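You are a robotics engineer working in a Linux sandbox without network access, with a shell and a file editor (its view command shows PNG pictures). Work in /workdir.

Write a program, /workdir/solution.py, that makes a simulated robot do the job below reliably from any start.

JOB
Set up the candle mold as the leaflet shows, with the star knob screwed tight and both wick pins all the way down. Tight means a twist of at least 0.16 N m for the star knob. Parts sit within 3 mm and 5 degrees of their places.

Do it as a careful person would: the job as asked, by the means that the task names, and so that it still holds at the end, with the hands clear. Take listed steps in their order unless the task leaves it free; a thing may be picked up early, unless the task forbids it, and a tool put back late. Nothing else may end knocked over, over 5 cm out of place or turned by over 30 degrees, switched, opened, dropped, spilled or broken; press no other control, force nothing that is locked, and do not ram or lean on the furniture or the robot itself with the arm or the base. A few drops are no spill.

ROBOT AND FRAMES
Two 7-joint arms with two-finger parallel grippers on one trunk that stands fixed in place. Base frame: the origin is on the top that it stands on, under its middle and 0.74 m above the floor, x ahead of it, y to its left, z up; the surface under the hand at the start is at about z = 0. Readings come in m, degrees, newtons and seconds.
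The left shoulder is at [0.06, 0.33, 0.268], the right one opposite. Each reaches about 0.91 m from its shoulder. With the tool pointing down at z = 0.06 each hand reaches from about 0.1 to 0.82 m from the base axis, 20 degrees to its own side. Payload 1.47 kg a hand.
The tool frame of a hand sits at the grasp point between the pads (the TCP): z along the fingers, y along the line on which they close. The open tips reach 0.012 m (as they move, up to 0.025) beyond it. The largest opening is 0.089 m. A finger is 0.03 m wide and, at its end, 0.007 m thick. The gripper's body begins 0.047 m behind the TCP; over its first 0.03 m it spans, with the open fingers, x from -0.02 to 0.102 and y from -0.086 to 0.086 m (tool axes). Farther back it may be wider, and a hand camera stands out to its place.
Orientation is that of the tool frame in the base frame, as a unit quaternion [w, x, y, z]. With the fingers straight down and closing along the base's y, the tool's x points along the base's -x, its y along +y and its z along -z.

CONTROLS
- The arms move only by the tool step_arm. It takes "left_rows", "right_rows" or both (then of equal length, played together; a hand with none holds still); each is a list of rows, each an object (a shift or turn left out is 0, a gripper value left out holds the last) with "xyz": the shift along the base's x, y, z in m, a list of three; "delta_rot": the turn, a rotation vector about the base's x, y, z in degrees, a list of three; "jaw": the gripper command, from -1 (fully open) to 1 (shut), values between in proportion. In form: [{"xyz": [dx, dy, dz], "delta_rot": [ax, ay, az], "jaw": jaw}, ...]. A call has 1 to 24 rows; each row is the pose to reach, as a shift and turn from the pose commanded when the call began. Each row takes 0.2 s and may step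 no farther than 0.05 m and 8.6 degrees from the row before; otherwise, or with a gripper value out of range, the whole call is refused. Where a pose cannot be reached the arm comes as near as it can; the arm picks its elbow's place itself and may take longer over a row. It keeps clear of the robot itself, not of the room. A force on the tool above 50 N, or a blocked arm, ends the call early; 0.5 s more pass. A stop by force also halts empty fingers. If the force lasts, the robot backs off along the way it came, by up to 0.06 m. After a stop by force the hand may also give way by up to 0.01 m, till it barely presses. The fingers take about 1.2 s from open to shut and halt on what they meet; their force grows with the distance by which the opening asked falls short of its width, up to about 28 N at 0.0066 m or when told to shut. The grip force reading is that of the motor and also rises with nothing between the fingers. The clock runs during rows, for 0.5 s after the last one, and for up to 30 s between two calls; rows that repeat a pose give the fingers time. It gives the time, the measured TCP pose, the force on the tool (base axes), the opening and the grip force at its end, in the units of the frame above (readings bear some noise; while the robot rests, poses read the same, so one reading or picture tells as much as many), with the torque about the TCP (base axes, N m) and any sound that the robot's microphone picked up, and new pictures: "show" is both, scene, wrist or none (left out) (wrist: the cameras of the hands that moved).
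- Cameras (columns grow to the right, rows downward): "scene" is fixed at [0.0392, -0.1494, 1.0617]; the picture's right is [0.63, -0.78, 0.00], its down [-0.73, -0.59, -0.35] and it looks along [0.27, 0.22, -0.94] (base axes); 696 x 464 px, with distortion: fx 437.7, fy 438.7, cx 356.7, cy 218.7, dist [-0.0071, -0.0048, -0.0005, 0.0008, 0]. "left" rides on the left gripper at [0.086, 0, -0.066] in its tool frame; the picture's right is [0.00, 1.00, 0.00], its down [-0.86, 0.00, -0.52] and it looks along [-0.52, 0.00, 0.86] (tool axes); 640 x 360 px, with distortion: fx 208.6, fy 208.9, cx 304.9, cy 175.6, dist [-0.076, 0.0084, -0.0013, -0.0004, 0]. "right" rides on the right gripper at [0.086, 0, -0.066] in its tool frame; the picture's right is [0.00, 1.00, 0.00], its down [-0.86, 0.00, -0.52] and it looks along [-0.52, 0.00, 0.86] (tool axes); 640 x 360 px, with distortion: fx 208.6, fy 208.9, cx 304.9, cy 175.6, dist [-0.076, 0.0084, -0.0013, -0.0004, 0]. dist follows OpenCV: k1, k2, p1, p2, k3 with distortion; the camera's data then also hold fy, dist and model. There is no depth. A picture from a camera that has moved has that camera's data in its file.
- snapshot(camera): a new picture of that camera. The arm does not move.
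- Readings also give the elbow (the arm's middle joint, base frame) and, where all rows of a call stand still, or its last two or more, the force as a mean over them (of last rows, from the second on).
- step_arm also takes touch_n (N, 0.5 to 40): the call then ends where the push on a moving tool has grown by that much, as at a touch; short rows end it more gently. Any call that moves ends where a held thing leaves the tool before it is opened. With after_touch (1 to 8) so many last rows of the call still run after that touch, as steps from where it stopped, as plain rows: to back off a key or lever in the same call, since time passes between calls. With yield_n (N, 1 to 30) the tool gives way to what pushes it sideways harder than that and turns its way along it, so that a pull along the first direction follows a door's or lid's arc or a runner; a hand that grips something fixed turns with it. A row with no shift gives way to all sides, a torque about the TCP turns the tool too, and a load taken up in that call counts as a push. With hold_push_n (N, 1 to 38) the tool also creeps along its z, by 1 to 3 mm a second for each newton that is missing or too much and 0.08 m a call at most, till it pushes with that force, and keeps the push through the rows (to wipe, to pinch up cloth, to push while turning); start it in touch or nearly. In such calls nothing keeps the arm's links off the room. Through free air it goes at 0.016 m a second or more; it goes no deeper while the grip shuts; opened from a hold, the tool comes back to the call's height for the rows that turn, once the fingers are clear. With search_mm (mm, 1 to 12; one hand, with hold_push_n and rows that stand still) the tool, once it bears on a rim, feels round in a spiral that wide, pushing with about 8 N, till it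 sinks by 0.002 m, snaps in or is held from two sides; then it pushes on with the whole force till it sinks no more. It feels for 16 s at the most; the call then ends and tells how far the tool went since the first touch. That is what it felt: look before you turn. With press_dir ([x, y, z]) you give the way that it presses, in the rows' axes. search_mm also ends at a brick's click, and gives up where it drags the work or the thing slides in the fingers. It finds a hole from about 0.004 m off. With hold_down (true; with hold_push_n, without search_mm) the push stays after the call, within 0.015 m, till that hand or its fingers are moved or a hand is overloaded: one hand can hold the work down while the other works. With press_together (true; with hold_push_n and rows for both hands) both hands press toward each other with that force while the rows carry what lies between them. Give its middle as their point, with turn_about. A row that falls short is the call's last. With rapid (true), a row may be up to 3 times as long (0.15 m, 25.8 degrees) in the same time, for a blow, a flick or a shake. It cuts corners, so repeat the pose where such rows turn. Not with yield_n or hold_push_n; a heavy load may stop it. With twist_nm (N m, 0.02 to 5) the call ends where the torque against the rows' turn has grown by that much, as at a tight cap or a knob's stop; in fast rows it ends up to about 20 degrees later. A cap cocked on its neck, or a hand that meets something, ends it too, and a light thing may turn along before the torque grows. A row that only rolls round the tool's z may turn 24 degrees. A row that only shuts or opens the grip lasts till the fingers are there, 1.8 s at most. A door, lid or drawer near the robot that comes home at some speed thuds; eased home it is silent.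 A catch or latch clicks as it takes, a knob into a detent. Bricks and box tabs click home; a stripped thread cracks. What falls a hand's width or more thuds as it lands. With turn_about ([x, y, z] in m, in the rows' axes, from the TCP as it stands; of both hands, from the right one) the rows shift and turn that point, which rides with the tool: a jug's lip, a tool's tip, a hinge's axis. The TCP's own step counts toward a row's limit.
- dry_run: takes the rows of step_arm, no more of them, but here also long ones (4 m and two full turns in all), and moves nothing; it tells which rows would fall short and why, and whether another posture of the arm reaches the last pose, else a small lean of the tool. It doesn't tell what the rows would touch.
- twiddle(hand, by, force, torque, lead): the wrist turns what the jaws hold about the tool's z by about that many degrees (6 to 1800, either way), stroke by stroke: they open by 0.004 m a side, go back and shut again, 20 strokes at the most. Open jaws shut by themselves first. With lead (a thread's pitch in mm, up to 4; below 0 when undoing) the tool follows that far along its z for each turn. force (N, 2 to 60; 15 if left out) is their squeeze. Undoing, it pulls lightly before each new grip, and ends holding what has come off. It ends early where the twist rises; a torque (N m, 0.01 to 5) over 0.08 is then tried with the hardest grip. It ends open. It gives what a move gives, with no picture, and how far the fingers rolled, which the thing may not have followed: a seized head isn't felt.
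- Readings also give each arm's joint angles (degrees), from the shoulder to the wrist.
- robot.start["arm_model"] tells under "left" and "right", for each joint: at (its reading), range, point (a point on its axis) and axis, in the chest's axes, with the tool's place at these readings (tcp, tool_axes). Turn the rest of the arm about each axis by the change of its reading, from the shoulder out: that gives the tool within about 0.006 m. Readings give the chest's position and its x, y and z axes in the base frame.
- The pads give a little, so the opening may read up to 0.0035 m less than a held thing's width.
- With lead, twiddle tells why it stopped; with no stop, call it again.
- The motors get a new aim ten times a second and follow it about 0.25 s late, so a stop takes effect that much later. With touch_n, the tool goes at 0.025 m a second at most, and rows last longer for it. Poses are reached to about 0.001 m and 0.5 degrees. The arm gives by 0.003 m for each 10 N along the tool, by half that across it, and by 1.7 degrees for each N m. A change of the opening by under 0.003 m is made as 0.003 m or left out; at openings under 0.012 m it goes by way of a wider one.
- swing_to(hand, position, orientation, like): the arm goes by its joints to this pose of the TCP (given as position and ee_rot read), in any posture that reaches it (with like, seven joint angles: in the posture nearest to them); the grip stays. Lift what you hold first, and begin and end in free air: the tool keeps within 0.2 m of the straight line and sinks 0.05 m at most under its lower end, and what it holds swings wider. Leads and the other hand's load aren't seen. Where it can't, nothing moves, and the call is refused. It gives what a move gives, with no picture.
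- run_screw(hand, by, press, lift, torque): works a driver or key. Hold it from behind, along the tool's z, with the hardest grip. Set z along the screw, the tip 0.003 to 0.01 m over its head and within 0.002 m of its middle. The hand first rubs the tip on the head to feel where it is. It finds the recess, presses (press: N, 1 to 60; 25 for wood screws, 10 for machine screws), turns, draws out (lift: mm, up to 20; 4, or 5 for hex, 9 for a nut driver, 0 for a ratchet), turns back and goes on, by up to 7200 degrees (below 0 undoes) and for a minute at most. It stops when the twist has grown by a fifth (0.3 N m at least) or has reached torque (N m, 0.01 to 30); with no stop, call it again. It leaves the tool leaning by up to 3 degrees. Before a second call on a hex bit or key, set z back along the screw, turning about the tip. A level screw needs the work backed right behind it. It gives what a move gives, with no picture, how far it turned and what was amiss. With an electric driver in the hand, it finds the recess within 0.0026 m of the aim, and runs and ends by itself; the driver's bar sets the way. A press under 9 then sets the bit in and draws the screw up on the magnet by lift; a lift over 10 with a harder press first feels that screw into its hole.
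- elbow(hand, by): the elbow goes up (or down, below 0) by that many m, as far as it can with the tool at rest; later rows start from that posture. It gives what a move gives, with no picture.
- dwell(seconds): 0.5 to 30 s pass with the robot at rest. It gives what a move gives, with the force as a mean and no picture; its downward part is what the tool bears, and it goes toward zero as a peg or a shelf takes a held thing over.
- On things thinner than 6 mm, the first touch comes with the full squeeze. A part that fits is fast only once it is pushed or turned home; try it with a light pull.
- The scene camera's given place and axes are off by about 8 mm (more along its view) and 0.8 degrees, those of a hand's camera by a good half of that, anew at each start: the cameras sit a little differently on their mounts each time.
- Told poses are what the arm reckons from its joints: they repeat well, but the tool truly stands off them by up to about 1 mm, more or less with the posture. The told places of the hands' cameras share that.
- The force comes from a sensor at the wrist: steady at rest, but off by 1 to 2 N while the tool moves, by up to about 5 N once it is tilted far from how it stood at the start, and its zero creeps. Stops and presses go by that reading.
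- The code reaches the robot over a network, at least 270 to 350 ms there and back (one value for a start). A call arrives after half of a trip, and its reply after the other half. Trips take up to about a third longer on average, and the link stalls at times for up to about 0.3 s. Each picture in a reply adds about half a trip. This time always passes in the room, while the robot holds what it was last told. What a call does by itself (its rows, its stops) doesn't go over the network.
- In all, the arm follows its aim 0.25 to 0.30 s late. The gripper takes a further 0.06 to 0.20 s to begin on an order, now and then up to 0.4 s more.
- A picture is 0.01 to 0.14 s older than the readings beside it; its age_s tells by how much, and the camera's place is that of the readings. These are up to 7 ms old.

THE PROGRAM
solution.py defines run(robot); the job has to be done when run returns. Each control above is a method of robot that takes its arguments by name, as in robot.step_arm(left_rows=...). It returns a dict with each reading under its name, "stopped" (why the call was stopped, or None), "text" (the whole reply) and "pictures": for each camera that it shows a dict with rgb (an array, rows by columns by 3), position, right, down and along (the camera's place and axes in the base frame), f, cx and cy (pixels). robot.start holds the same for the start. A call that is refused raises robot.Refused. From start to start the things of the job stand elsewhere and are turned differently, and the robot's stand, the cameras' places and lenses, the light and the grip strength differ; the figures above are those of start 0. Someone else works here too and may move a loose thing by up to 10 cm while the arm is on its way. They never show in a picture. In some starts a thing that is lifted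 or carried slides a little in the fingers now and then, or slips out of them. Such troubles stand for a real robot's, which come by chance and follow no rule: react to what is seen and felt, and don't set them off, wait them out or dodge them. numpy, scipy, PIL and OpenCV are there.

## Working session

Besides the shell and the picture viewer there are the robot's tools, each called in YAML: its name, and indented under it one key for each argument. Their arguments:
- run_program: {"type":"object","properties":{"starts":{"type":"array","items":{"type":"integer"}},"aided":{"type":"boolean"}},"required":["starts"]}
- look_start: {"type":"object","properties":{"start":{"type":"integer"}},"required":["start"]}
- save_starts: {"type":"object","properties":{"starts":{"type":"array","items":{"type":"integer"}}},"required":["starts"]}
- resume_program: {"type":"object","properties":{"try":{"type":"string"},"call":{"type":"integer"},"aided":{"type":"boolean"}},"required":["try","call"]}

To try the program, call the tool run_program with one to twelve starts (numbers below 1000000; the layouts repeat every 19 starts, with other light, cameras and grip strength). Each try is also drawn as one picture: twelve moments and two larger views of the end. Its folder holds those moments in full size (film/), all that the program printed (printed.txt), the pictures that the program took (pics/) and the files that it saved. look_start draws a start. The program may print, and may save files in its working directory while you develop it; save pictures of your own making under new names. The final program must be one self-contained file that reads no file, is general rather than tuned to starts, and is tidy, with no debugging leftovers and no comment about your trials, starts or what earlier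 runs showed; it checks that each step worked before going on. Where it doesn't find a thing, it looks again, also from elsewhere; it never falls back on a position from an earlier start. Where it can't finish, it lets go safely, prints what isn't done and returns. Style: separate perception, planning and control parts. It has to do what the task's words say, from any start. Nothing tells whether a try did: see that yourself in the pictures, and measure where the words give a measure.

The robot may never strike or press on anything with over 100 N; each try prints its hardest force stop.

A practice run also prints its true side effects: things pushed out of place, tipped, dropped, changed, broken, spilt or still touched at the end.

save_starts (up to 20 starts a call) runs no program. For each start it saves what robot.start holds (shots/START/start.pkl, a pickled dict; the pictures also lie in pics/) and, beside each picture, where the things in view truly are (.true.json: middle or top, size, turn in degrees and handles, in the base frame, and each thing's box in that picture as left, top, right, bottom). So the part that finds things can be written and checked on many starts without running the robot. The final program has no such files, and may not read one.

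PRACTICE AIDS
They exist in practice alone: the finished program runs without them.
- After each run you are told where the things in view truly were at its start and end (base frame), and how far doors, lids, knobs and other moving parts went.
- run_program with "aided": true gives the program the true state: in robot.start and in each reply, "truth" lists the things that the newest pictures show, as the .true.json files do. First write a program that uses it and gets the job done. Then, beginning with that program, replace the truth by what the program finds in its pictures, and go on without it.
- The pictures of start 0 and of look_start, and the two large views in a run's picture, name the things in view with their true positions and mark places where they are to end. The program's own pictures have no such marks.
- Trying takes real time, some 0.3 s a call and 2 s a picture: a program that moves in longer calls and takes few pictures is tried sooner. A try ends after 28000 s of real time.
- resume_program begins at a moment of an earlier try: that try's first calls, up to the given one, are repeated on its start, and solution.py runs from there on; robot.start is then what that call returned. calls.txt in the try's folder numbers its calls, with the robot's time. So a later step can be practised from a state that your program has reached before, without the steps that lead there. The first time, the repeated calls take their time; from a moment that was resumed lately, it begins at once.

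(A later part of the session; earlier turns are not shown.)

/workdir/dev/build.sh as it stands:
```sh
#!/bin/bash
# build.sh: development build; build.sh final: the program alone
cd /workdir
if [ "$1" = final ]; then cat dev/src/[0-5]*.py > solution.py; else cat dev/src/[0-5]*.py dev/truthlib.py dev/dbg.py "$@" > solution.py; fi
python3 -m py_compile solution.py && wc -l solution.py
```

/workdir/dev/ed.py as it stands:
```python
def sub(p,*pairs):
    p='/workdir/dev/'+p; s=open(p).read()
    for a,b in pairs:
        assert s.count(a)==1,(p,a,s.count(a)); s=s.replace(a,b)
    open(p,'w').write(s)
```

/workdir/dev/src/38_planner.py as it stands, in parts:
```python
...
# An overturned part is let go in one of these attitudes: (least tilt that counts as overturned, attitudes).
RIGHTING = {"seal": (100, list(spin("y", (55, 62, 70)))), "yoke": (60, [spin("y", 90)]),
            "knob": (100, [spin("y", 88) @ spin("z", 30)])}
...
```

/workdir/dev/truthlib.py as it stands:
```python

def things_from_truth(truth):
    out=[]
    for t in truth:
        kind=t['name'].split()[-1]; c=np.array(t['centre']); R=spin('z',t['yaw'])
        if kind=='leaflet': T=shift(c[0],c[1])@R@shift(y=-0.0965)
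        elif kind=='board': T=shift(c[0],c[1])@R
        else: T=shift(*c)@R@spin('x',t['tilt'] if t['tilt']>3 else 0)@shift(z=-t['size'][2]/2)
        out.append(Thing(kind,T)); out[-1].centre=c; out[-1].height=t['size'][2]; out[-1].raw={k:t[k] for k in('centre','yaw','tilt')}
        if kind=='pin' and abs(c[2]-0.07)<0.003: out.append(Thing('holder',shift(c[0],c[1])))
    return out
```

```bash
cd /workdir/dev; python3 - <<'E'
from ed import sub
sub('src/38_planner.py',('(55, 62, 70)','(55, 62, 66, 70)'))
E
cat src/00_head.py src/15_hand.py src/20_perception.py
```

```text
"""Sets up the two-cavity candle mold: seals, tubes, yoke, star knob, wick pins.

The file has five parts: geometry and the parts' shapes, perception, planning, control, and the job.
Poses are 4 x 4 matrices in the base frame; lengths are in m and angles in degrees.
"""
import heapq
import itertools
from collections import Counter
from dataclasses import dataclass, field, replace
from functools import cache, partial

import cv2
import numpy as np
from scipy.linalg import block_diag
from scipy.ndimage import median_filter, minimum_filter
from scipy.spatial.distance import cdist
from scipy.spatial.transform import Rotation

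SIDES = ("left", "right")
OTHER = {"left": "right", "right": "left"}
OUTWARD = {"left": 1, "right": -1}
UP = np.array([0.0, 0.0, 1.0])


class Trouble(Exception):
    """A step did not work as planned; the job looks again and tries anew."""


class Barred(Trouble):
    """The arm has no way to a posture, or the robot refused it."""


class Stuck(Trouble):
    """No plan was found for the scene as it is known."""


class Moved(Trouble):
    """A thing is not where the plan had it."""


# ======================================================================================================
# Geometry
# ======================================================================================================

def frame(rotation=None, origin=(0.0, 0.0, 0.0)):
    pose = np.eye(4)
    if rotation is not None:
        pose[:3, :3] = rotation
    pose[:3, 3] = origin
    return pose


def shift(x=0.0, y=0.0, z=0.0):
    return frame(None, (x, y, z))


def spin(axis, degrees):
    """Turn about axis "x", "y" or "z"; an array of angles gives an array of poses."""
    angle = np.radians(np.asarray(degrees, float))
    i, j = {"x": (1, 2), "y": (2, 0), "z": (0, 1)}[axis]
    pose = np.zeros(angle.shape + (4, 4)) + np.eye(4)
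    pose[..., i, i] = pose[..., j, j] = np.cos(angle)
    pose[..., j, i] = np.sin(angle)
    pose[..., i, j] = -pose[..., j, i]
    return pose


def invert(pose):
    return frame(pose[:3, :3].T, -pose[:3, :3].T @ pose[:3, 3])


def carry(pose, points):
    """Points given in a frame (or in each of many frames), in that frame's parent."""
    return np.asarray(points) @ np.swapaxes(pose[..., :3, :3], -1, -2) + (
        pose[:3, 3] if pose.ndim == 2 else pose[..., None, :3, 3])


def unit(vectors):
    return vectors / (np.linalg.norm(vectors, axis=-1, keepdims=True) + 1e-12)


def moved(pose, by):
    return frame(pose[:3, :3], pose[:3, 3] + by)


def nudged(pose, by, pivot):
    """The pose shifted by by[:3] and turned about the pivot by the rotation vector by[3:] (radians)."""
    return frame(Rotation.from_rotvec(by[3:]).as_matrix(), pivot + by[:3]) @ moved(pose, -pivot)


def difference(start, end):
    """The shift and the rotation vector, both in the parent's axes, that lead from start to end."""
    turn = Rotation.from_matrix(end[:3, :3] @ start[:3, :3].T).as_rotvec(degrees=True)
    return end[:3, 3] - start[:3, 3], turn


def between(start, end, step, turn_step):
    """Poses on the straight way from start to end, without start."""
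    way, turn = difference(start, end)
    count = int(np.ceil(max(np.linalg.norm(way) / step, np.linalg.norm(turn) / turn_step, 1e-6)))
    return [frame(Rotation.from_rotvec(turn * t, degrees=True).as_matrix() @ start[:3, :3], start[:3, 3] + way * t)
            for t in np.arange(1, count + 1) / count]


def angle_between(a, b):
    return float(np.degrees(np.arctan2(np.linalg.norm(np.cross(a, b)), np.dot(a, b))))


def bearing(vector):
    return float(np.degrees(np.arctan2(vector[1], vector[0])))


def heading(pose):
    return bearing(pose[:3, 0])


def ramp(values, low, high):
    return np.clip((values - low) / (high - low), 0, 1)


def ring(radius, count, z=0.0):
    angle = np.arange(count) * 2 * np.pi / count
    return np.stack([radius * np.cos(angle), radius * np.sin(angle), np.full(count, z)], 1)


def lattice(xs, ys, zs):
    return np.array(list(itertools.product(xs, ys, zs)), float)


@dataclass
class Solid:
    """A box, or a drum about its own z, for collision checks."""
    pose: np.ndarray
    half: np.ndarray
    round: bool = False

    def at(self, pose):
        return Solid(pose @ self.pose, self.half, self.round)

    def distance(self, points):
        local = (points - self.pose[:3, 3]) @ self.pose[:3, :3]
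        if self.round:
            out = np.stack([np.hypot(local[..., 0], local[..., 1]), np.abs(local[..., 2])], -1) - self.half[1:]
        else:
            out = np.abs(local) - self.half
        return np.linalg.norm(np.maximum(out, 0), axis=-1) + np.minimum(out.max(-1), 0)

    def blocks(self, eye, points):
        """Which points are hidden from the eye by this solid."""
        start = self.pose[:3, :3].T @ (eye - self.pose[:3, 3])[:, None]
        ray = self.pose[:3, :3].T @ (points - eye).T + 1e-12
        through, half = -start / ray, np.abs(self.half[:, None] / ray)
        enter, leave = (through - half).max(0), (through + half).min(0)
        if self.round:
            square = ray[0] ** 2 + ray[1] ** 2
            through = -(start[0] * ray[0] + start[1] * ray[1]) / square
            half = np.sqrt(np.maximum(through ** 2 - (start[0] ** 2 + start[1] ** 2 - self.half[0] ** 2) / square, 0))
            enter, leave = np.maximum(enter, through - half), np.minimum(leave, through + half)
        return np.maximum(enter, 0) < np.minimum(leave, 1 - 0.001 / np.linalg.norm(ray, axis=0))

    def surface(self):
        """Points spread over the solid's outline."""
        xs, ys, zs = (np.linspace(-h, h, int(2 * h / 0.015) + 2) for h in self.half)
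        local = np.vstack([ring(self.half[0], 8, z) for z in zs]) if self.round else lattice(xs, ys, zs)
        return carry(self.pose, local)


def box(length, width, bottom, top, x=0.0, y=0.0):
    return Solid(shift(x, y, (bottom + top) / 2), np.array([length, width, top - bottom]) / 2)


def drum(radius, bottom, top):
    return Solid(shift(z=(bottom + top) / 2), np.array([radius, radius, (top - bottom) / 2]), True)


FULL_OPENING = 0.0889
MAST = [drum(0.055, 0, 0.09), box(0.19, 0.06, 0, 0.125, x=-0.03),
        drum(0.04, 0, 0.95).at(shift(0.016, 0, 0) @ spin("y", -13.7))]


def tip_reach(opening):
    """How far the fingertips stand beyond the TCP."""
    return float(np.sqrt(0.055 ** 2 - (opening / 2 - 0.009) ** 2) - 0.030)


def hand_solids(opening):
    """The parts of a hand that stand in its camera's view, in the tool frame."""
    pad, tip = opening / 2, tip_reach(opening)
    fingers = [box(0.032, width, tip - back, tip - front, y=side * (pad + width / 2)) for side in (-1, 1)
               for width, front, back in ((0.008, -0.001, 0.02), (0.015, 0.008, 0.05), (0.04, 0.03, 0.1))]
    return fingers + [box(0.054, 0.12, -0.12, -0.044)]


# ======================================================================================================
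# Perception
# ======================================================================================================

MAT_COLOUR = np.array([0.62, 1.0, 0.955], np.float32)
MOUNT_DOUBT = spread(0.005, 0.6)
PROBE_STEP = 0.5
TIP_OVERHANG = 0.6


def paint_match(paint, colours):
    """How well colours, scaled so that the mat has MAT_COLOUR, match a paint or "not" a paint: from 0 to 1."""
    if paint.startswith("not "):
        return 1 - paint_match(paint[4:], colours)
    red, green, blue = np.moveaxis(colours, -1, 0)
    top = np.maximum(np.maximum(red, green), blue) + 0.08
    cool, warm = (green - red) / top, (green - blue) / top
    if paint == "mat":
        return ramp(cool, 0.12, 0.26) * ramp(warm, -0.2, -0.1)
    if paint == "red":
        return ramp(cool, -0.25, -0.45) * ramp(warm, 0.25, 0.15)
    if paint == "yellow":
        washed_out = ramp(top, 1.5, 1.7) * ramp(warm - np.abs(cool), 0.04, 0.08)
        return np.maximum(ramp(warm, 0.2, 0.35) * ramp(cool, -0.45, -0.3), washed_out)
    if paint == "blue":
        return ramp(warm, -0.1, -0.22) * ramp(cool, 0.1, 0.2)
    if paint == "pale":
        return ramp(top, 1.1, 1.4) * ramp(cool, 0.22, 0.12) * ramp(warm - cool, 0.2, 0.1)
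    if paint == "slate":
        bluish = ramp(warm - cool, 0.03, -0.05) * ramp(top, 1.6, 1.3) * ramp(warm, -0.3, -0.2)
        black = np.maximum(ramp(top, 0.55, 0.4) * ramp(warm - cool, 0.2, 0.1), ramp(top, 0.36, 0.26))
        return ramp(cool, 0.26, 0.18) * np.maximum(bluish, black)
    if paint == "dark":
        return np.maximum(ramp(top, 0.9, 0.6) * ramp(cool, 0.26, 0.18), ramp(top, 0.5, 0.35))
    raise ValueError(paint)


@dataclass(eq=False)
class Mount:
    """A hand camera's given place in the tool frame, and the correction of its pose with the doubt about that."""
    place: np.ndarray
    pose: np.ndarray = field(default_factory=frame)
    doubt: np.ndarray = field(default_factory=MOUNT_DOUBT.copy)


class View:
    """One picture of a hand's camera."""

    def __init__(self, picture, mount, tool, opening):
        self.mount = mount
        self.given = frame(np.array([picture[axis] for axis in ("right", "down", "along")]).T, carry(tool, mount.place))
        self.focal = np.array([picture["f"], picture.get("fy", picture["f"])])
        self.centre = np.array([picture["cx"], picture["cy"]])
        self.lens = picture.get("dist", [0.0] * 5)
        self.hand = [solid.at(tool) for solid in hand_solids(opening)]
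        self.rgb = np.ascontiguousarray(picture["rgb"])
        sparse = self.rgb[::4, ::4].reshape(-1, 3).astype(np.float32)
        green = sparse[:, 1]
        mat = (green - sparse[:, 0] > 0.2 * (green + 10)) & (np.abs(green - sparse[:, 2]) < 0.25 * green)
        self.gain = MAT_COLOUR / np.median(sparse[mat], 0) if mat.mean() > 0.02 else np.float32(1 / 110)

    @property
    def camera(self):
        return self.given @ self.mount.pose

    def pixels(self, points):
        local = carry(invert(self.camera), points)
        x, y = np.clip(local[..., :2] / np.maximum(local[..., 2:], 1e-4), -4, 4).T
        k1, k2, p1, p2, k3 = self.lens
        square = x * x + y * y
        scale = 1 + square * (k1 + square * (k2 + square * k3))
        return np.stack([x * scale + 2 * p1 * x * y + p2 * (square + 2 * x * x),
                         y * scale + 2 * p2 * x * y + p1 * (square + 2 * y * y)]).T * self.focal + self.centre

    def sees(self, points, solids):
        """Which points lie in the picture and are hidden neither by the hand nor by the solids."""
        pixels, eye = self.pixels(points), self.camera[:3, 3]
        seen = ((pixels > 3) & (pixels < np.array(self.rgb.shape[1::-1]) - 4)).all(1)
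        if seen.any():
            sight = unit(points[seen].mean(0) - eye)
            width = np.arccos(np.clip((unit(points[seen] - eye) @ sight).min(), -1, 1))
            for solid in self.hand + solids:
                away, size = solid.pose[:3, 3] - eye, np.linalg.norm(solid.half)
                distance = np.linalg.norm(away)
                if size > distance or np.arccos(away @ sight / distance) < width + np.arcsin(size / distance):
                    seen[seen] = ~solid.blocks(eye, points[seen])
        return seen

    def colours(self, pixels):
        """The scaled colours at a two-dimensional array of pixels."""
        return cv2.remap(self.rgb, pixels.astype(np.float32), None, cv2.INTER_LINEAR,
                         borderMode=cv2.BORDER_REPLICATE) * self.gain


def walk_round(corners, flat, spacing):
    """Evenly spaced places on a closed line: as points in space, their directions and points in the picture."""
    lengths = np.linalg.norm(np.roll(flat, -1, 0) - flat, axis=1) + 1e-9
    ends = np.cumsum(lengths)
    count = int(np.clip(ends[-1] / spacing, 8, 240))
    places = (np.arange(count) + 0.5) * ends[-1] / count
    side = np.searchsorted(ends, places)
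    share = ((ends[side] - places) / lengths[side])[:, None]
    ahead = (side + 1) % len(corners)
    return (share * corners[side] + (1 - share) * corners[ahead], unit(corners[ahead] - corners[side]),
            share * flat[side] + (1 - share) * flat[ahead])


def contour(view, kind, pose):
    """The edges that a part shows: points, their directions, points on their inner side, and their paints."""
    to_camera, pixel = invert(view.camera), 1 / view.focal[0]
    hulls, edges = [], []

    def flatten(points):
        local = carry(to_camera, points)
        return local[:, :2] / np.maximum(local[:, 2:], 0.005)

    for paint, lump in LUMPS[kind]:
        points = carry(pose, lump)
        flat = flatten(points)
        hull = cv2.convexHull(np.float32(flat * 1000), returnPoints=False)[:, 0]
        hulls.append((paint, points[hull], flat[hull]))
    for paint, corners, flat in hulls:
        points, directions, places = walk_round(corners, flat, 2.5 * pixel)
        outer = np.ones(len(points), bool)
        for _, _, other in hulls:
            if other is not flat:
                outward = unit(np.roll(other, -1, 0) - other)[:, ::-1] * (1, -1)
                outer &= (places @ outward.T - (other * outward).sum(1)).max(1) > 0.5 * pixel
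        edges.append((points[outer], directions[outer], 0 * points[outer] + corners.mean(0), [paint] * outer.sum()))
    for rim, face, side in RIMS.get(kind, []):
        corners = carry(pose, rim)
        if face * pose[:3, 2] @ unit(view.camera[:3, 3] - corners.mean(0)) > 0.2:
            points, directions, _ = walk_round(corners, flatten(corners), 2.5 * pixel)
            inner = points + 0.001 * side * np.cross(pose[:3, 2], directions)
            edges.append((points, directions, inner, ["rim"] * len(points)))
    return [np.concatenate(column) for column in zip(*edges)]


def find_edges(view, kind, pose, solids, reach):
    """Looks for a part's edges within reach (pixels) of where its pose puts them.

    Returns the edge points, how each moves across its edge in the picture (pixels per m), how far off it
    was found, and how sure that is.
    """
    points, directions, inner, paints = contour(view, kind, pose)
    seen = view.sees(points, solids)
    if kind == "knob":  # Its edges do not show against the fingers, which are as dark.
        seen &= view.sees(points + 0.04 * unit(points - view.camera[:3, 3]), [])
    if seen.sum() < 4:
        return np.zeros((0, 3)), np.zeros((0, 3)), np.zeros(0), np.zeros(0)
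    points, directions, inner, paints = points[seen], directions[seen], inner[seen], paints[seen]
    pixels = view.pixels(points)
    slopes = np.stack([view.pixels(points + 1e-5 * axis) - pixels for axis in np.eye(3)], -1) / 1e-5
    along = unit(np.einsum("nij,nj->ni", slopes, directions))
    normals = along[:, ::-1] * (1, -1)
    normals *= np.sign(np.einsum("ni,nij,nj->n", normals, slopes, points - inner))[:, None]
    steps = np.arange(-reach - 2, reach + 2.01, PROBE_STEP)
    probes = pixels[:, None] + steps[:, None] * normals[:, None]
    profile = sum(view.colours(probes + beside * along[:, None]) for beside in (-0.7, 0, 0.7)) / 3
    change = profile[:, 5:-3] - profile[:, 3:-5]
    inside, outside, steps = profile[:, :-8], profile[:, 8:], steps[4:-4]
    strength = np.linalg.norm(change, axis=2)
    sure = 0.6 * ramp(strength, 0.04, 0.2)
    for paint in set(paints) - {"metal"}:
        rows = paints == paint
        if paint == "rim":
            strength[rows] = np.maximum(-change[rows].sum(2) / np.sqrt(3), 0)
            sure[rows] = ramp(strength[rows], 0.04, 0.3)
        else:
            sure[rows] = np.max([paint_match(option, inside[rows]) * (1 - paint_match(option, outside[rows]))
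                                 for option in paint.split(" or ")], 0)
        if paint == "slate":  # Its dark sides take on the hue of what they mirror.
            light_in, light_out = inside[rows].max(2), outside[rows].max(2)
            sure[rows] = np.maximum(sure[rows], 0.7 * ramp(light_in, 0.6, 0.45) * ramp(light_out - light_in, 0.1, 0.3))
    peaks = (strength[:, 1:-1] >= strength[:, :-2]) & (strength[:, 1:-1] >= strength[:, 2:])
    merit = peaks * (np.sqrt(strength) * sure * np.exp(-0.7 * (steps / reach) ** 2))[:, 1:-1]
    rows, best = np.arange(len(points)), merit.argmax(1) + 1
    before, peak, after = (strength[rows, best + i] for i in (-1, 0, 1))
    offsets = steps[best] + PROBE_STEP * np.clip(0.5 * (after - before) / (2 * peak - before - after + 1e-6), -1, 1)
    return points, np.einsum("ni,nij->nj", normals, slopes), offsets, sure[rows, best] * (merit.max(1) > 0)


def stripes(view, thing, solids):
    """How clearly narrow stripes cross the faces of a guess at the yoke that should be plain: from 0 to 1."""
    strongest = 0.0
    for line, normal in PLAIN_ON_YOKE:
        points = carry(thing.pose, line)
        facing = unit(view.camera[:3, 3] - points) @ thing.pose[:3, :3] @ normal > 0.5
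        light = view.colours(view.pixels(points)[None])[0].sum(1) + 0.1
        contrast = np.abs(light / median_filter(light, 15) - 1)
        strongest = max(strongest, (contrast * minimum_filter(facing & view.sees(points, solids), 11)).max())
    return ramp(strongest, 0.08, 0.18)


def bore(view, thing, solids):
    """How clearly a guess at the knob shows the hub and its bore where the plain top should be: from 0 to 1."""
    points = carry(thing.pose, lathe(*((radius, KNOB_TOP) for radius in (0.003, 0.006, 0.009))))
    light = view.colours(view.pixels(points)[None])[0].sum(1)[view.sees(points, solids)]
    facing = thing.pose[:3, 2] @ unit(view.camera[:3, 3] - thing.middle) > 0.5
    return ramp(light.std() / (light.mean() + 0.3), 0.15, 0.28) if facing and len(light) > 24 else 0.0


def wooden(view, thing, solids):
    """How clearly a guess at a lying tube shows the hue of the boards instead: from 0 to 1."""
    if abs(thing.tilt - 90) > 30:
        return 0.0
    points = carry(thing.pose, lattice((-0.008, 0.008), (-0.008, 0.008), np.arange(0.015, 0.07, 0.005)))
    red, _, blue = view.colours(view.pixels(points)[None])[0].T
    hues = ((red - blue) / (red + 0.08))[view.sees(points, solids)]
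    return ramp(np.median(hues), 0.06, 0.12) if len(hues) else 0.0


FLAWS = {"yoke": stripes, "knob": bore, "tube": wooden}


def fit(things, views, others, reaches, mounts=()):
    """Moves the things (and corrects the given camera mounts) till their edges match the views.

    Each pose starts from its doubt and ends with a smaller one. Returns for each thing the share of its edges
    that were confirmed, and how many edges it should show.
    """
    unknowns = list(things) + list(mounts)
    slot = {item: np.arange(6) + 6 * i for i, item in enumerate(unknowns)}
    prior = block_diag(*[np.linalg.inv(item.doubt) for item in unknowns])
    total = np.zeros(len(prior))
    for reach in reaches:
        blocks = []
        pivots = {item: item.middle if item in things else np.zeros(3) for item in unknowns}
        members = [(thing, kind, pose, [solid.at(pose) for solid in SOLIDS[kind]])
                   for thing in list(things) + [other for other in others if other not in things]
                   for kind, pose in thing.members()]
        for view, (thing, kind, pose, own) in itertools.product(views, members):
            if thing in things:
                solids = [solid for member in members if member[3] is not own for solid in member[3]]
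                points, slopes, offsets, sure = find_edges(view, kind, pose, solids, reach)
                jacobian, columns = np.hstack([slopes, np.cross(points - pivots[thing], slopes)]), slot[thing]
                if view.mount in mounts:
                    axes, eye = view.given[:3, :3], view.given[:3, 3]
                    jacobian = np.hstack([jacobian, -slopes @ axes, -np.cross(points - eye, slopes) @ axes])
                    columns = np.r_[columns, slot[view.mount]]
                blocks.append((thing, columns, jacobian, offsets, sure))
        step = np.zeros(len(prior))
        for scale in np.array([0.6, 0.4, 0.25, 0.25]) * reach:
            normal, pull = prior.copy(), -prior @ total
            for _, columns, jacobian, offsets, sure in blocks:
                weights = sure / (1 + ((offsets - jacobian @ step[columns]) / max(scale, 0.6)) ** 2) ** 2
                # Blur makes all edges of a part seem a little too far out or in; that share is left aside.
                weighted = jacobian.T * weights
                weighted -= np.outer(weighted.sum(1), weights) / (weights.sum() + 12)
                normal[np.ix_(columns, columns)] += weighted @ jacobian
                pull[columns] += weighted @ offsets
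            step = np.linalg.solve(normal, pull)
        total += step
        for item in unknowns:
            item.pose = nudged(item.pose, step[slot[item]], pivots[item])
    doubt, confirmed, shown = np.linalg.inv(normal), dict.fromkeys(things, 0.0), dict.fromkeys(things, 0)
    for item in unknowns:
        item.doubt = doubt[np.ix_(slot[item], slot[item])]
    for thing, columns, jacobian, offsets, sure in blocks:
        confirmed[thing] += sure @ np.exp(-(offsets - jacobian @ step[columns]) ** 2 / 2)
        shown[thing] += len(sure)
    return [(confirmed[thing] / max(shown[thing], 1), shown[thing]) for thing in things]


def swivel_to_tip(view, pose, hinge):
    """A held pin's pose, turned about its head round the hinge till its tip is where the view shows it.

    The camera looks along the plane of that swivel, so only the end of the shaft tells of it.
    """
    head = carry(pose, (0, 0, HEAD_BOTTOM + 0.01))
    hinge = hinge * np.sign(np.cross(hinge, pose[:3, 2]) @ (head - view.camera[:3, 3]))
    poses = np.array([nudged(pose, np.r_[0, 0, 0, angle * hinge], head)
                      for angle in np.radians(np.arange(-14, 14, 0.1))])
    tips = view.pixels(poses[:, :3, 3])
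    along, middle = unit(tips[-1] - tips[0]), tips[len(tips) // 2]
    places = (tips - middle) @ along
    steps = np.arange(places[0] - 12, places[-1] + 5, 0.25)
    beside = np.array([-3.5, 0, 3.5])[:, None, None] * along[::-1] * (1, -1)
    left, centre, right = view.colours(middle + steps[:, None] * along + beside)
    ridge = np.minimum(np.linalg.norm(centre - left, axis=1), np.linalg.norm(centre - right, axis=1))
    level = np.convolve(ridge, np.ones(8) / 8, "same")
    before = np.min([np.interp(places - back, steps, level) for back in range(2, 11)], 0)
    fall = before / (np.interp(places + 2.5, steps, level) + 0.1)
    if fall.max() < 2:
        return pose
    rough = places[fall > 0.8 * fall.max()].mean()
    near = np.abs(steps - rough) < 3
    inner, outer = np.interp(rough + np.array([-3, 3]), steps, level)
    end = steps[near][0] + 0.25 * ramp(ridge[near], outer, inner).sum()
    return poses[np.abs(places + TIP_OVERHANG - end).argmin()]
```

```bash
cd /workdir/dev; cat src/30_planning.py src/40_control.py
```

```text
# ======================================================================================================
# Planning
# ======================================================================================================

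UPPER_ARM = np.array([0.0525, 0.0, 0.293])
FOREARM = np.array([-0.0775, 0.0, 0.3425])
WRIST_TO_TCP = np.array([-0.076, 0.0, 0.247])
TOOL_FLIP = np.diag([-1.0, -1.0, 1.0])
LEAST_ELBOW_BEND = 33.0
FAR = 0.03
ARM_ROOM = box(1.1, 1.3, 0, 0.75, x=0.35)

# Rows of balls that cover the right arm, with the bridges beside its joints; the left arm is its mirror image.
# Each is (the joint that carries it, its ends as seen from the shoulder, elbow or wrist, how many balls, radius).
LINKS = [(1, (0, 0.08, 0), (0, 0.08, 0.13), 3, 0.06), (2, UPPER_ARM / 4, UPPER_ARM, 4, 0.075),
         (3, (0, -0.085, 0), (-0.0775, -0.085, 0.1), 3, 0.062), (3, (-0.039, 0, 0.051), (-0.0775, 0, 0.103), 2, 0.07),
         (4, (0, 0, -0.192), (0, 0, 0), 5, 0.064), (4, (0, -0.078, -0.065), (0, -0.078, 0), 3, 0.053),
         (5, (-0.038, 0, 0), (-0.076, 0, 0), 2, 0.058), (5, (-0.076, 0, 0.038), (-0.076, 0, 0.077), 2, 0.058)]
LINK_JOINTS, LINK_RADII = (np.repeat([link[i] for link in LINKS], [link[3] for link in LINKS]) for i in (0, 4))


def rot(axis, radians):
    return spin(axis, np.degrees(radians))[..., :3, :3]


def hand_balls(opening):
    """Balls (centres in the tool frame, radii with their safety margins) that cover the hand."""
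    pad, tip = opening / 2, tip_reach(opening)
    swing = np.arcsin((pad - 0.009) / 0.055) + np.radians(27)
    pivot = np.array([0, 0.035, -0.091])
    knuckle = pivot + 0.049 * np.array([0, np.sin(swing), np.cos(swing)])
    across = np.linspace(-0.0145, 0.0145, 7)
    finger = [(lattice(across, (pad + 0.0005, pad + 0.0065), (tip - 0.0005, tip - 0.006)), 0.002),
              (lattice(across, (pad + 0.0005, pad + 0.0125), tip - np.array([0.013, 0.021, 0.029])), 0.003),
              (lattice((-0.009, 0, 0.009), (pad + 0.009,), tip - np.array([0.038, 0.048])), 0.012),
              (np.linspace([0, pad + 0.011, tip - 0.046], knuckle, 5), 0.013),
              (np.linspace(knuckle, pivot, 4)[1:3], 0.013)]
    body = [(lattice((-0.008, 0.008), np.linspace(-0.04, 0.04, 7), (-0.059, -0.075)), 0.017),
            (lattice((-0.005, 0.005), np.linspace(-0.03, 0.03, 5), (-0.097,)), 0.027),
            (lattice((0,), (-0.018, 0, 0.018), (-0.122, -0.145)), 0.041),
            (lattice((-0.045, -0.034), (-0.008, 0.008), (-0.092, -0.106, -0.12)), 0.017),
            (np.linspace([0.035, 0, -0.122], [0.08, 0, -0.092], 6), 0.012),
            (lattice((0.085, 0.101), (-0.007, 0.007), (-0.069, -0.087)), 0.021)]
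    groups = finger + [(centres * (1, -1, 1), radius) for centres, radius in finger] + body
    return (np.vstack([centres for centres, _ in groups]),
            np.concatenate([np.full(len(centres), radius) for centres, radius in groups]))


class Arm:
    """Kinematics of one arm; joint angles are in degrees, as the robot reads them."""

    def __init__(self, side, start):
        model = start["arm_model"][side]
        self.side = side
        self.shoulder = np.array(model["point"][0]) + start["chest position"]
        self.signs = np.where(np.arange(7) % 2, 1.0, np.sign(model["axis"][0][2]))
        self.low, self.high = np.array(model["range"]).T + [[6.0], [-6.0]]
        self.low[3] = LEAST_ELBOW_BEND
        self.links = [(joint, np.linspace(first, last, count) * (1, -OUTWARD[side], 1))
                      for joint, first, last, count, _ in LINKS]

    def column(self, radius):
        """The fixed part of the arm, under its shoulder."""
        return drum(radius, 0, 0.33).at(shift(*self.shoulder[:2]))

    def room_to_roll(self, joints):
        """How far the last joint can still turn the tool clockwise about its z."""
        last = np.asarray(joints)[..., 6]
        return self.high[6] - last if self.signs[6] > 0 else last - self.low[6]

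    def _chain(self, joints):
        angles = np.radians(np.asarray(joints) * self.signs)
        turns = list(itertools.accumulate((rot("zy"[i % 2], angles[..., i]) for i in range(7)), np.matmul))
        elbow = self.shoulder + turns[2] @ UPPER_ARM
        wrist = elbow + turns[3] @ FOREARM
        return turns, elbow, wrist, wrist + turns[5] @ WRIST_TO_TCP

    def tool(self, joints):
        turns, _, _, tcp = self._chain(joints)
        pose = np.zeros(tcp.shape[:-1] + (4, 4)) + np.eye(4)
        pose[..., :3, :3], pose[..., :3, 3] = turns[6] @ TOOL_FLIP, tcp
        return pose

    def link_balls(self, joints):
        """Centres of balls (with LINK_RADII) along the upper arm, the forearm and the wrist."""
        turns, elbow, wrist, _ = self._chain(joints)
        origins = [self.shoulder] * 3 + [elbow, wrist, wrist]
        return np.concatenate([origins[joint][..., None, :] + centres @ np.swapaxes(turns[joint], -1, -2)
                               for joint, centres in self.links], -2)

    def within_limits(self, joints):
        return ((joints > self.low) & (joints < self.high)).all(-1)

    def postures(self, pose):
        """All joint angles, in steps of the last joint, that give this tool pose."""
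        last = np.radians(np.arange(-168.0, 169.0, 1.5))
        hand = pose[:3, :3] @ TOOL_FLIP @ rot("z", -last)
        to_wrist = pose[:3, 3] - hand @ WRIST_TO_TCP - self.shoulder
        upper, fore = np.linalg.norm(UPPER_ARM), np.linalg.norm(FOREARM)
        cosine = ((to_wrist ** 2).sum(1) - upper ** 2 - fore ** 2) / (2 * upper * fore)
        bend = (np.arccos(np.clip(cosine, -1, 1)) + np.arctan2(UPPER_ARM[0], UPPER_ARM[2])
                - np.arctan2(FOREARM[0], FOREARM[2]))
        span = UPPER_ARM + rot("y", bend) @ FOREARM
        lean = np.arctan2(span[:, 0], span[:, 2])
        line, hinge = unit(to_wrist), hand[:, :, 1]
        along = (hinge * line).sum(1)
        across = hinge - along[:, None] * line
        swivel = -along / (np.tan(bend - lean) * np.linalg.norm(across, axis=1) + 1e-12)
        valid = (np.abs(cosine) < 1) & (np.abs(swivel) < 1)
        swivel, across, found = np.clip(swivel, -1, 1)[:, None], unit(across), []
        for turn, flip in itertools.product((1, -1), repeat=2):
            out = swivel * across + turn * np.sqrt(1 - swivel ** 2) * np.cross(line, across)
            arm = np.stack([out, np.cross(line, out), line], -1) @ rot("y", -lean)
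            rest = np.swapaxes(arm @ rot("y", bend), 1, 2) @ hand
            angles = [np.arctan2(flip * arm[:, 1, 2], flip * arm[:, 0, 2]),
                      flip * np.arccos(np.clip(arm[:, 2, 2], -1, 1)),
                      np.arctan2(flip * arm[:, 2, 1], -flip * arm[:, 2, 0]), bend,
                      np.arctan2(-rest[:, 0, 1], rest[:, 1, 1]), np.arctan2(-rest[:, 2, 0], rest[:, 2, 2]), last]
            joints = np.degrees(np.stack(angles, 1)) * self.signs
            found.append(joints[valid & self.within_limits(joints)])
        return np.vstack(found)

    def strain(self, joints):
        """How awkward postures are: 0 for an upright elbow and joints far from their ends."""
        room = np.minimum(joints - self.low, self.high - joints)
        return ((joints[..., 2] / 70) ** 2 + (joints[..., 4] / 110) ** 2 + (joints[..., 0] / 200) ** 2
                + 2.0 * (joints[..., 5] < -5) + (np.maximum(0, 1 - room / 25) ** 2).sum(-1))

    def follow(self, joints, poses):
        """The joint path of least motion along straight lines through poses, or None if there is none."""
        joints = np.array(joints, float)
        path, last = [joints], self.tool(joints)
        for corner in poses:
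            for goal in between(last, corner, 0.012, 5.0):
                for _ in range(2):
                    turns, elbow, wrist, tcp = self._chain(joints)
                    axes = np.array([turns[i][:, 2 - i % 2] for i in range(7)]) * self.signs[:, None]
                    pivots = np.array([self.shoulder] * 3 + [elbow, wrist, wrist, tcp])
                    jacobian = np.vstack([np.cross(axes, tcp - pivots).T, axes.T])
                    way, turn = difference(frame(turns[6] @ TOOL_FLIP, tcp), goal)
                    step = np.linalg.lstsq(jacobian, np.r_[way, np.radians(turn)], rcond=None)[0]
                    joints = joints + np.degrees(step)
                if np.abs(joints - path[-1]).max() > 14 or not self.within_limits(joints):
                    return None
                path.append(joints)
            last = corner


class Space:
    """What one arm has to keep clear of: the table, the things on it and the rest of the robot."""

    def __init__(self, arm, solids, other_arm, other_joints):
        self.arm = arm
        self.solids = solids + MAST + [other_arm.column(0.09)]
        self.column = arm.column(0.09)
        hand, radii = hand_balls(FULL_OPENING)
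        self.other = np.vstack([other_arm.link_balls(other_joints), carry(other_arm.tool(other_joints), hand[::3])])
        self.other_radii = np.r_[LINK_RADII + 0.015, radii[::3] + 0.06]

    def gaps(self, centres, radii, solids):
        """For each set of balls, its least gap (up to FAR) to the table, the other arm and each solid."""
        flat, sizes = centres.reshape(-1, 3), np.tile(radii, len(centres))
        low, high = flat.min(0) - radii.max() - FAR, flat.max(0) + radii.max() + FAR
        gaps = np.full((len(solids) + 2, len(flat)), FAR)
        gaps[0] = np.minimum(flat[:, 2] - sizes, FAR)
        near = ((self.other + self.other_radii[:, None] > low) & (self.other - self.other_radii[:, None] < high)).all(1)
        if near.any():
            gaps[1] = np.minimum((cdist(flat, self.other[near]) - self.other_radii[near]).min(1) - sizes, FAR)
        for row, solid in zip(gaps[2:], solids):
            middle, extent = solid.pose[:3, 3], np.abs(solid.pose[:3, :3]) @ solid.half
            if (middle + extent > low).all() and (middle - extent < high).all():
                close = np.flatnonzero(np.abs(flat[:, 2] - middle[2]) - sizes < extent[2] + FAR)
                row[close] = np.minimum(solid.distance(flat[close]) - sizes[close], FAR)
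        return gaps.reshape(len(gaps), len(centres), -1).min(2).T

    def hand_gaps(self, poses, opening):
        centres, radii = hand_balls(opening)
        return self.gaps(carry(np.asarray(poses), centres), radii, self.solids + [self.column])

    def load_gaps(self, poses, load):
        """Gaps of a held part, whose pose is given in the tool frame."""
        points = np.vstack([solid.surface() for solid in load.solids()])
        return self.gaps(carry(np.asarray(poses), points), np.full(len(points), 0.003), self.solids + [self.column])

    def link_gaps(self, path):
        """The least gap of the links to anything, and of the hand and the forearm to their own upper arm."""
        balls, upper, lower = self.arm.link_balls(path), LINK_JOINTS < 3, LINK_JOINTS > 3
        hand, sizes = hand_balls(FULL_OPENING)
        ends = np.concatenate([carry(self.arm.tool(path), hand[::5]), balls[:, lower]], 1)
        sizes = np.r_[sizes[::5] + 0.035, LINK_RADII[lower] - 0.03]
        own = np.linalg.norm(ends[:, :, None] - balls[:, None, upper], axis=-1) - sizes[:, None] - LINK_RADII[upper]
        return np.min([self.gaps(balls, LINK_RADII, self.solids).min(1), own.min((1, 2)),
                       (self.column.distance(balls[:, lower]) - LINK_RADII[lower]).min(1) + 0.03], 0)

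    def path_gaps(self, path, opening, load=None):
        poses = self.arm.tool(path)
        gaps = np.minimum(self.link_gaps(path), self.hand_gaps(poses, opening).min(1))
        return gaps if load is None else np.minimum(gaps, self.load_gaps(poses, load).min(1))


class Route:
    """A search for swings, straight lines in joint space, from one posture to another."""

    def __init__(self, space, start, goal, opening, load, barred):
        self.space, self.arm, self.opening, self.load, self.barred = space, space.arm, opening, load, barred
        self.ends = np.array([start, goal], float)
        self.end_places = self.arm.tool(self.ends)[:, :3, 3]
        self.end_gaps = space.path_gaps(self.ends, opening, load)

    def is_clear(self, start, end):
        """Whether a swing is allowed and free, with more room away from the route's ends than at them."""
        if any(np.allclose((start, end), leg, atol=3) for leg in self.barred):
            return False
        path = np.linspace(start, end, int(np.abs(end - start).max() / 3) + 3)
        tcp = self.arm.tool(path)[:, :3, 3]
        chord = unit(tcp[-1] - tcp[0])
        along = np.clip((tcp - tcp[0]) @ chord, 0, np.linalg.norm(tcp[-1] - tcp[0]))
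        if (np.linalg.norm(tcp - tcp[0] - along[:, None] * chord, axis=1).max() > 0.16
                or tcp[:, 2].min() < min(tcp[0, 2], tcp[-1, 2]) - 0.03):
            return False
        needed = np.minimum((self.end_gaps - 0.002 + 0.1 * cdist(tcp, self.end_places)).min(1), 0.02)
        return bool((self.space.path_gaps(path, self.opening, self.load) >= needed).all())

    def low_stops(self):
        """Postures a little over the ends and the straight line between them, or beside that line."""
        for share, rise, outward in itertools.product((0, 0.25, 0.5, 0.75, 1), (0.025, 0.06), (0.0, 0.08)):
            seed, place = ((1 - share) * start + share * end for start, end in (self.ends, self.end_places))
            place = place + rise * UP + outward * unit(place * (1, 1, 0))
            path = self.arm.follow(seed, [frame(self.arm.tool(seed)[:3, :3], place)])
            if path is not None:
                yield path[-1]

    def high_stops(self):
        """Postures high over each end, and upright ones between the ends."""
        for seed, rise, inward in itertools.product(self.ends, (0.06, 0.14, 0.24), (0.0, 0.1, 0.2)):
            pose = self.arm.tool(seed)
            home = unit((self.arm.shoulder - pose[:3, 3]) * (1, 1, 0))
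            path = self.arm.follow(seed, [moved(pose, rise * UP + inward * home)])
            if path is not None:
                yield path[-1]
        for blend, back in itertools.product(np.linspace(*self.ends, 5), (-10.0, -35.0)):
            joints = np.array([blend[0] + blend[2], back, 0.0, 85.0 - back, 0.0, 95.0, blend[6]])
            if self.arm.within_limits(joints):
                yield joints

    def random_stops(self):
        """The postures along a way that is found by growing a tree from each end; none if the trees don't meet."""
        random, trees = np.random.default_rng(len(self.barred)), [[[end]] for end in self.ends]

        def extend(tree, target):
            trail = min(tree, key=lambda trail: np.linalg.norm(trail[-1] - target))
            while (gap := np.abs(target - trail[-1]).max()) > 0.01:
                joints = trail[-1] + (target - trail[-1]) * min(1, 30 / gap)
                if ARM_ROOM.distance(self.arm.link_balls(joints)).max() > 0 or not self.is_clear(trail[-1], joints):
                    break
                trail = trail + [joints]
                tree.append(trail)
            return trail

        for turn in range(200):
            aim = self.ends[0] + random.random() * (self.ends[1] - self.ends[0]) + random.normal(0, 20 + turn / 4, 7)
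            trail = extend(trees[turn % 2], np.clip(aim, self.arm.low, self.arm.high))
            other = extend(trees[1 - turn % 2], trail[-1])
            if np.allclose(other[-1], trail[-1], atol=0.02):
                return trail[1:] + other[1:-1]
        return []

    def shortest(self, stops):
        """The postures after the start on the shortest free way by these stops, or None."""
        nodes, queue, reached = [*self.ends, *stops], [(0.0, 0, ())], set()
        while queue:
            cost, node, trail = heapq.heappop(queue)
            if node in reached or trail and not self.is_clear(nodes[trail[-1]], nodes[node]):
                continue
            if node == 1:
                return [nodes[i] for i in trail[1:] + (1,)]
            reached.add(node)
            for other in set(range(len(nodes))) - reached:
                step, ahead, behind = (np.abs(nodes[a] - nodes[b]).max()
                                       for a, b in ((node, other), (other, 1), (node, 1)))
                heapq.heappush(queue, (cost + step + ahead - behind + 50 * (other != 1), other, trail + (node,)))
        return None

    def find(self):
        """The first free way among ever more roundabout ones; a load is kept low if it can be.

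        The more swings were refused, the more roundabout the first way that is tried.
        """
        choices = [list] + [self.low_stops] * bool(self.load) + [self.high_stops, self.random_stops]
        first = min(len(self.barred) * 2 // 3, len(choices) - 1)
        return next(filter(None, (self.shortest(stops()) for stops in choices[first:])), None)


# ======================================================================================================
# Control
# ======================================================================================================

SHORT_SWING = 20.0


def jaw_for(opening):
    return float(np.clip(1 - 2 * opening / FULL_OPENING, -1, 1))


class Hands:
    """Moves the arms and keeps their newest readings."""

    def __init__(self, robot):
        self.robot = robot
        self.state = robot.start
        self.aims = {}

    def ask(self, control, **arguments):
        try:
            return getattr(self.robot, control)(**arguments)
        except self.robot.Refused as refusal:
            raise Barred(f"{control} was refused: {refusal}") from None

    def act(self, control, **arguments):
        """Calls a control that moves; returns why it was stopped, or None."""
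        self.state, self.aims = self.ask(control, **arguments), {}
        return self.state["stopped"]

    def picture(self, side):
        return self.ask("snapshot", camera=side)["pictures"][side]

    def pose(self, side):
        w, x, y, z = self.state[side + "_ee_rot"]
        return frame(Rotation.from_quat([x, y, z, w]).as_matrix(), self.state[side + "_position"])

    def is_at(self, side, pose, distance, angle):
        way, turn = difference(self.pose(side), pose)
        return np.linalg.norm(way) < distance and np.linalg.norm(turn) < angle

    def aim(self, side):
        """The pose from which rows count: the one last commanded or, where that is not known, the measured one."""
        known = side in self.aims and self.is_at(side, self.aims[side], 0.002, 1.5)
        return self.aims[side] if known else self.pose(side)

    def joints(self, side):
        return np.array(self.state[side + "_joint angles"], float)

    def opening(self, side):
        return self.state[side + "_opening"]

    def holds(self, side, width):
        """Whether the shut fingers have something of about this width between them."""
        return 0.75 * width < self.opening(side) < width + 0.005

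    def height(self, side):
        return self.state[side + "_position"][2]

    def load(self, side):
        """The force that pulls the hand down."""
        return -self.state[side + "_contact_force"][2]

    def twist(self, side):
        """The torque with which the hand turns something about the fingers' line, clockwise as it sees it."""
        return -np.dot(self.state[side + "_ft_torque"], self.pose(side)[:3, 2])

    def swing(self, arm, joints):
        """Swings to a posture; where the robot finds no way that far, it is given the way in halves."""
        start, pose = self.joints(arm.side), arm.tool(joints)
        x, y, z, w = Rotation.from_matrix(pose[:3, :3]).as_quat().tolist()
        try:
            stopped = self.act("swing_to", hand=arm.side, position=pose[:3, 3].tolist(), orientation=[w, x, y, z],
                               like=joints.tolist())
        except Barred:
            if np.abs(joints - start).max() < SHORT_SWING:
                raise
            self.swing(arm, (start + joints) / 2)
            return self.swing(arm, joints)
        if stopped:
            raise Trouble(f"the {arm.side} arm was stopped on its way: {stopped}")
        self.aims[arm.side] = pose

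    def play(self, side, poses, **options):
        """Plays one row for each pose; returns why it was stopped, or None."""
        start = self.aim(side)
        rows = [{"xyz": way.tolist(), "delta_rot": turn.tolist()}
                for way, turn in (difference(start, pose) for pose in poses)]
        stopped = self.act("step_arm", **{side + "_rows": rows}, **options)
        if not stopped and "hold_push_n" not in options:
            self.aims[side] = poses[-1]
        return stopped

    def move(self, side, corners, step=0.04, **options):
        """Goes along straight lines through the corners."""
        corners = [self.aim(side)] + corners
        for stretch in range(13):
            poses = [pose for a, b in zip(corners, corners[1:])
                     for pose in between(a, b, min(step * 1.3 ** stretch, 0.048), 8.0)]
            if len(poses) <= 24:
                break
        return self.play(side, poses, **options)

    def go(self, side, corners, **options):
        """The same through free air, where any stop or shortfall is trouble."""
        stopped = self.move(side, corners, **options)
        if stopped or not self.is_at(side, corners[-1], 0.006, 4):
            raise Trouble(f"the {side} hand did not arrive: {stopped or 'it fell short'}")

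    def lift(self, side, by, **options):
        return self.move(side, [moved(self.aim(side), by * UP)], **options)

    def sink(self, side, depth, pace):
        """Goes straight down, at this pace (m a row), till the hand touches something."""
        return self.lift(side, -depth, step=pace, touch_n=3)

    def press(self, side, newtons):
        self.play(side, [self.aim(side)] * 3, hold_push_n=newtons, press_dir=[0, 0, -1])

    def roll(self, side, degrees, pace, **options):
        """Turns the hand about its fingers' line, clockwise as the hand sees it."""
        turns = np.linspace(0, degrees, int(np.ceil(abs(degrees) / pace)) + 1)[1:]
        rows = [{"delta_rot": (turn * self.pose(side)[:3, 2]).tolist()} for turn in turns]
        return self.act("step_arm", **{side + "_rows": rows}, **options)

    def grip(self, side, opening):
        """Drives the fingers to an opening; returns the one that they reach."""
        if abs(self.opening(side) - opening) > 0.003:
            aims = self.aims
            self.act("step_arm", **{side + "_rows": [{"jaw": jaw_for(opening)}]})
            self.aims = aims
        return self.opening(side)

    def lower(self, side, height):
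        """Feels its way down toward a height of the hand; returns by how much it stays above that."""
        for _ in range(4):
            start = self.height(side)
            long_way = [(start - 0.008, 0.001), (height + 0.008, 0.004)] if start - height > 0.03 else []
            for goal, pace in long_way + [(height - 0.002, 0.001)]:
                if self.height(side) > goal and self.sink(side, self.height(side) - goal, pace):
                    break
            touch = self.height(side)
            self.press(side, 5)
            if self.height(side) - height < 0.002 or touch - self.height(side) < 0.001:
                break
        return self.height(side) - height

    def start_thread(self, arm):
        """Turns the held knob onto the post under a light push; returns whether it then stands a light pull."""
        side = arm.side
        turn = min(float(arm.room_to_roll(self.joints(side))), 200.0)
        self.roll(side, turn, 12, hold_push_n=4, twist_nm=SNUG_TWIST)
        height = self.height(side)
        for _ in range(8):
            self.lift(side, 0.0008)
            if self.load(side) > 2.0:
                return True
            if self.height(side) > height + 0.002:
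                break
        self.lift(side, 0.005)
        self.roll(side, -turn, 20)
        return False

    def tighten(self, arm):
        """Grips the knob and turns it in small steps, under a push that keeps the base from turning along.

        The torque scatters while the fingers hold the knob, so it is read at rest. Returns whether two of the
        last three readings show the full twist.
        """
        side = arm.side
        if arm.room_to_roll(self.joints(side)) < 50:
            self.roll(side, -60, 20)
        zero, twists, tight = self.twist(side), [], False
        if abs(self.grip(side, 0) - STAR_FLATS) < 0.006:
            self.press(side, 13)
            while not tight and len(twists) < 20 and not self.roll(side, 2.5, 1.25):
                twists.append(self.twist(side) - zero)
                tight = sum(twist > TIGHT_TWIST for twist in twists[-3:]) >= 2
            self.press(side, 1)
        return tight

    def screw_down(self, arm):
        """Runs the knob down its thread till it is snug and then tightens it; returns whether it is tight."""
        for _ in range(8):
            snug = self.act("twiddle", hand=arm.side, by=1800, lead=THREAD_PITCH_MM, torque=SNUG_TWIST)
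            if snug and self.tighten(arm):
                return True
        return False
```

```bash
cd /workdir; dev/build.sh final; awk 'length>120' solution.py | wc -l; grep -n -i "truth\|debug\|pickle\|open(\|trial\|earlier run\|start [0-9]" solution.py; python3 -m pyflakes solution.py 2>&1 | head
```

```text
2305 solution.py
0
python3.13: No module named pyflakes
```

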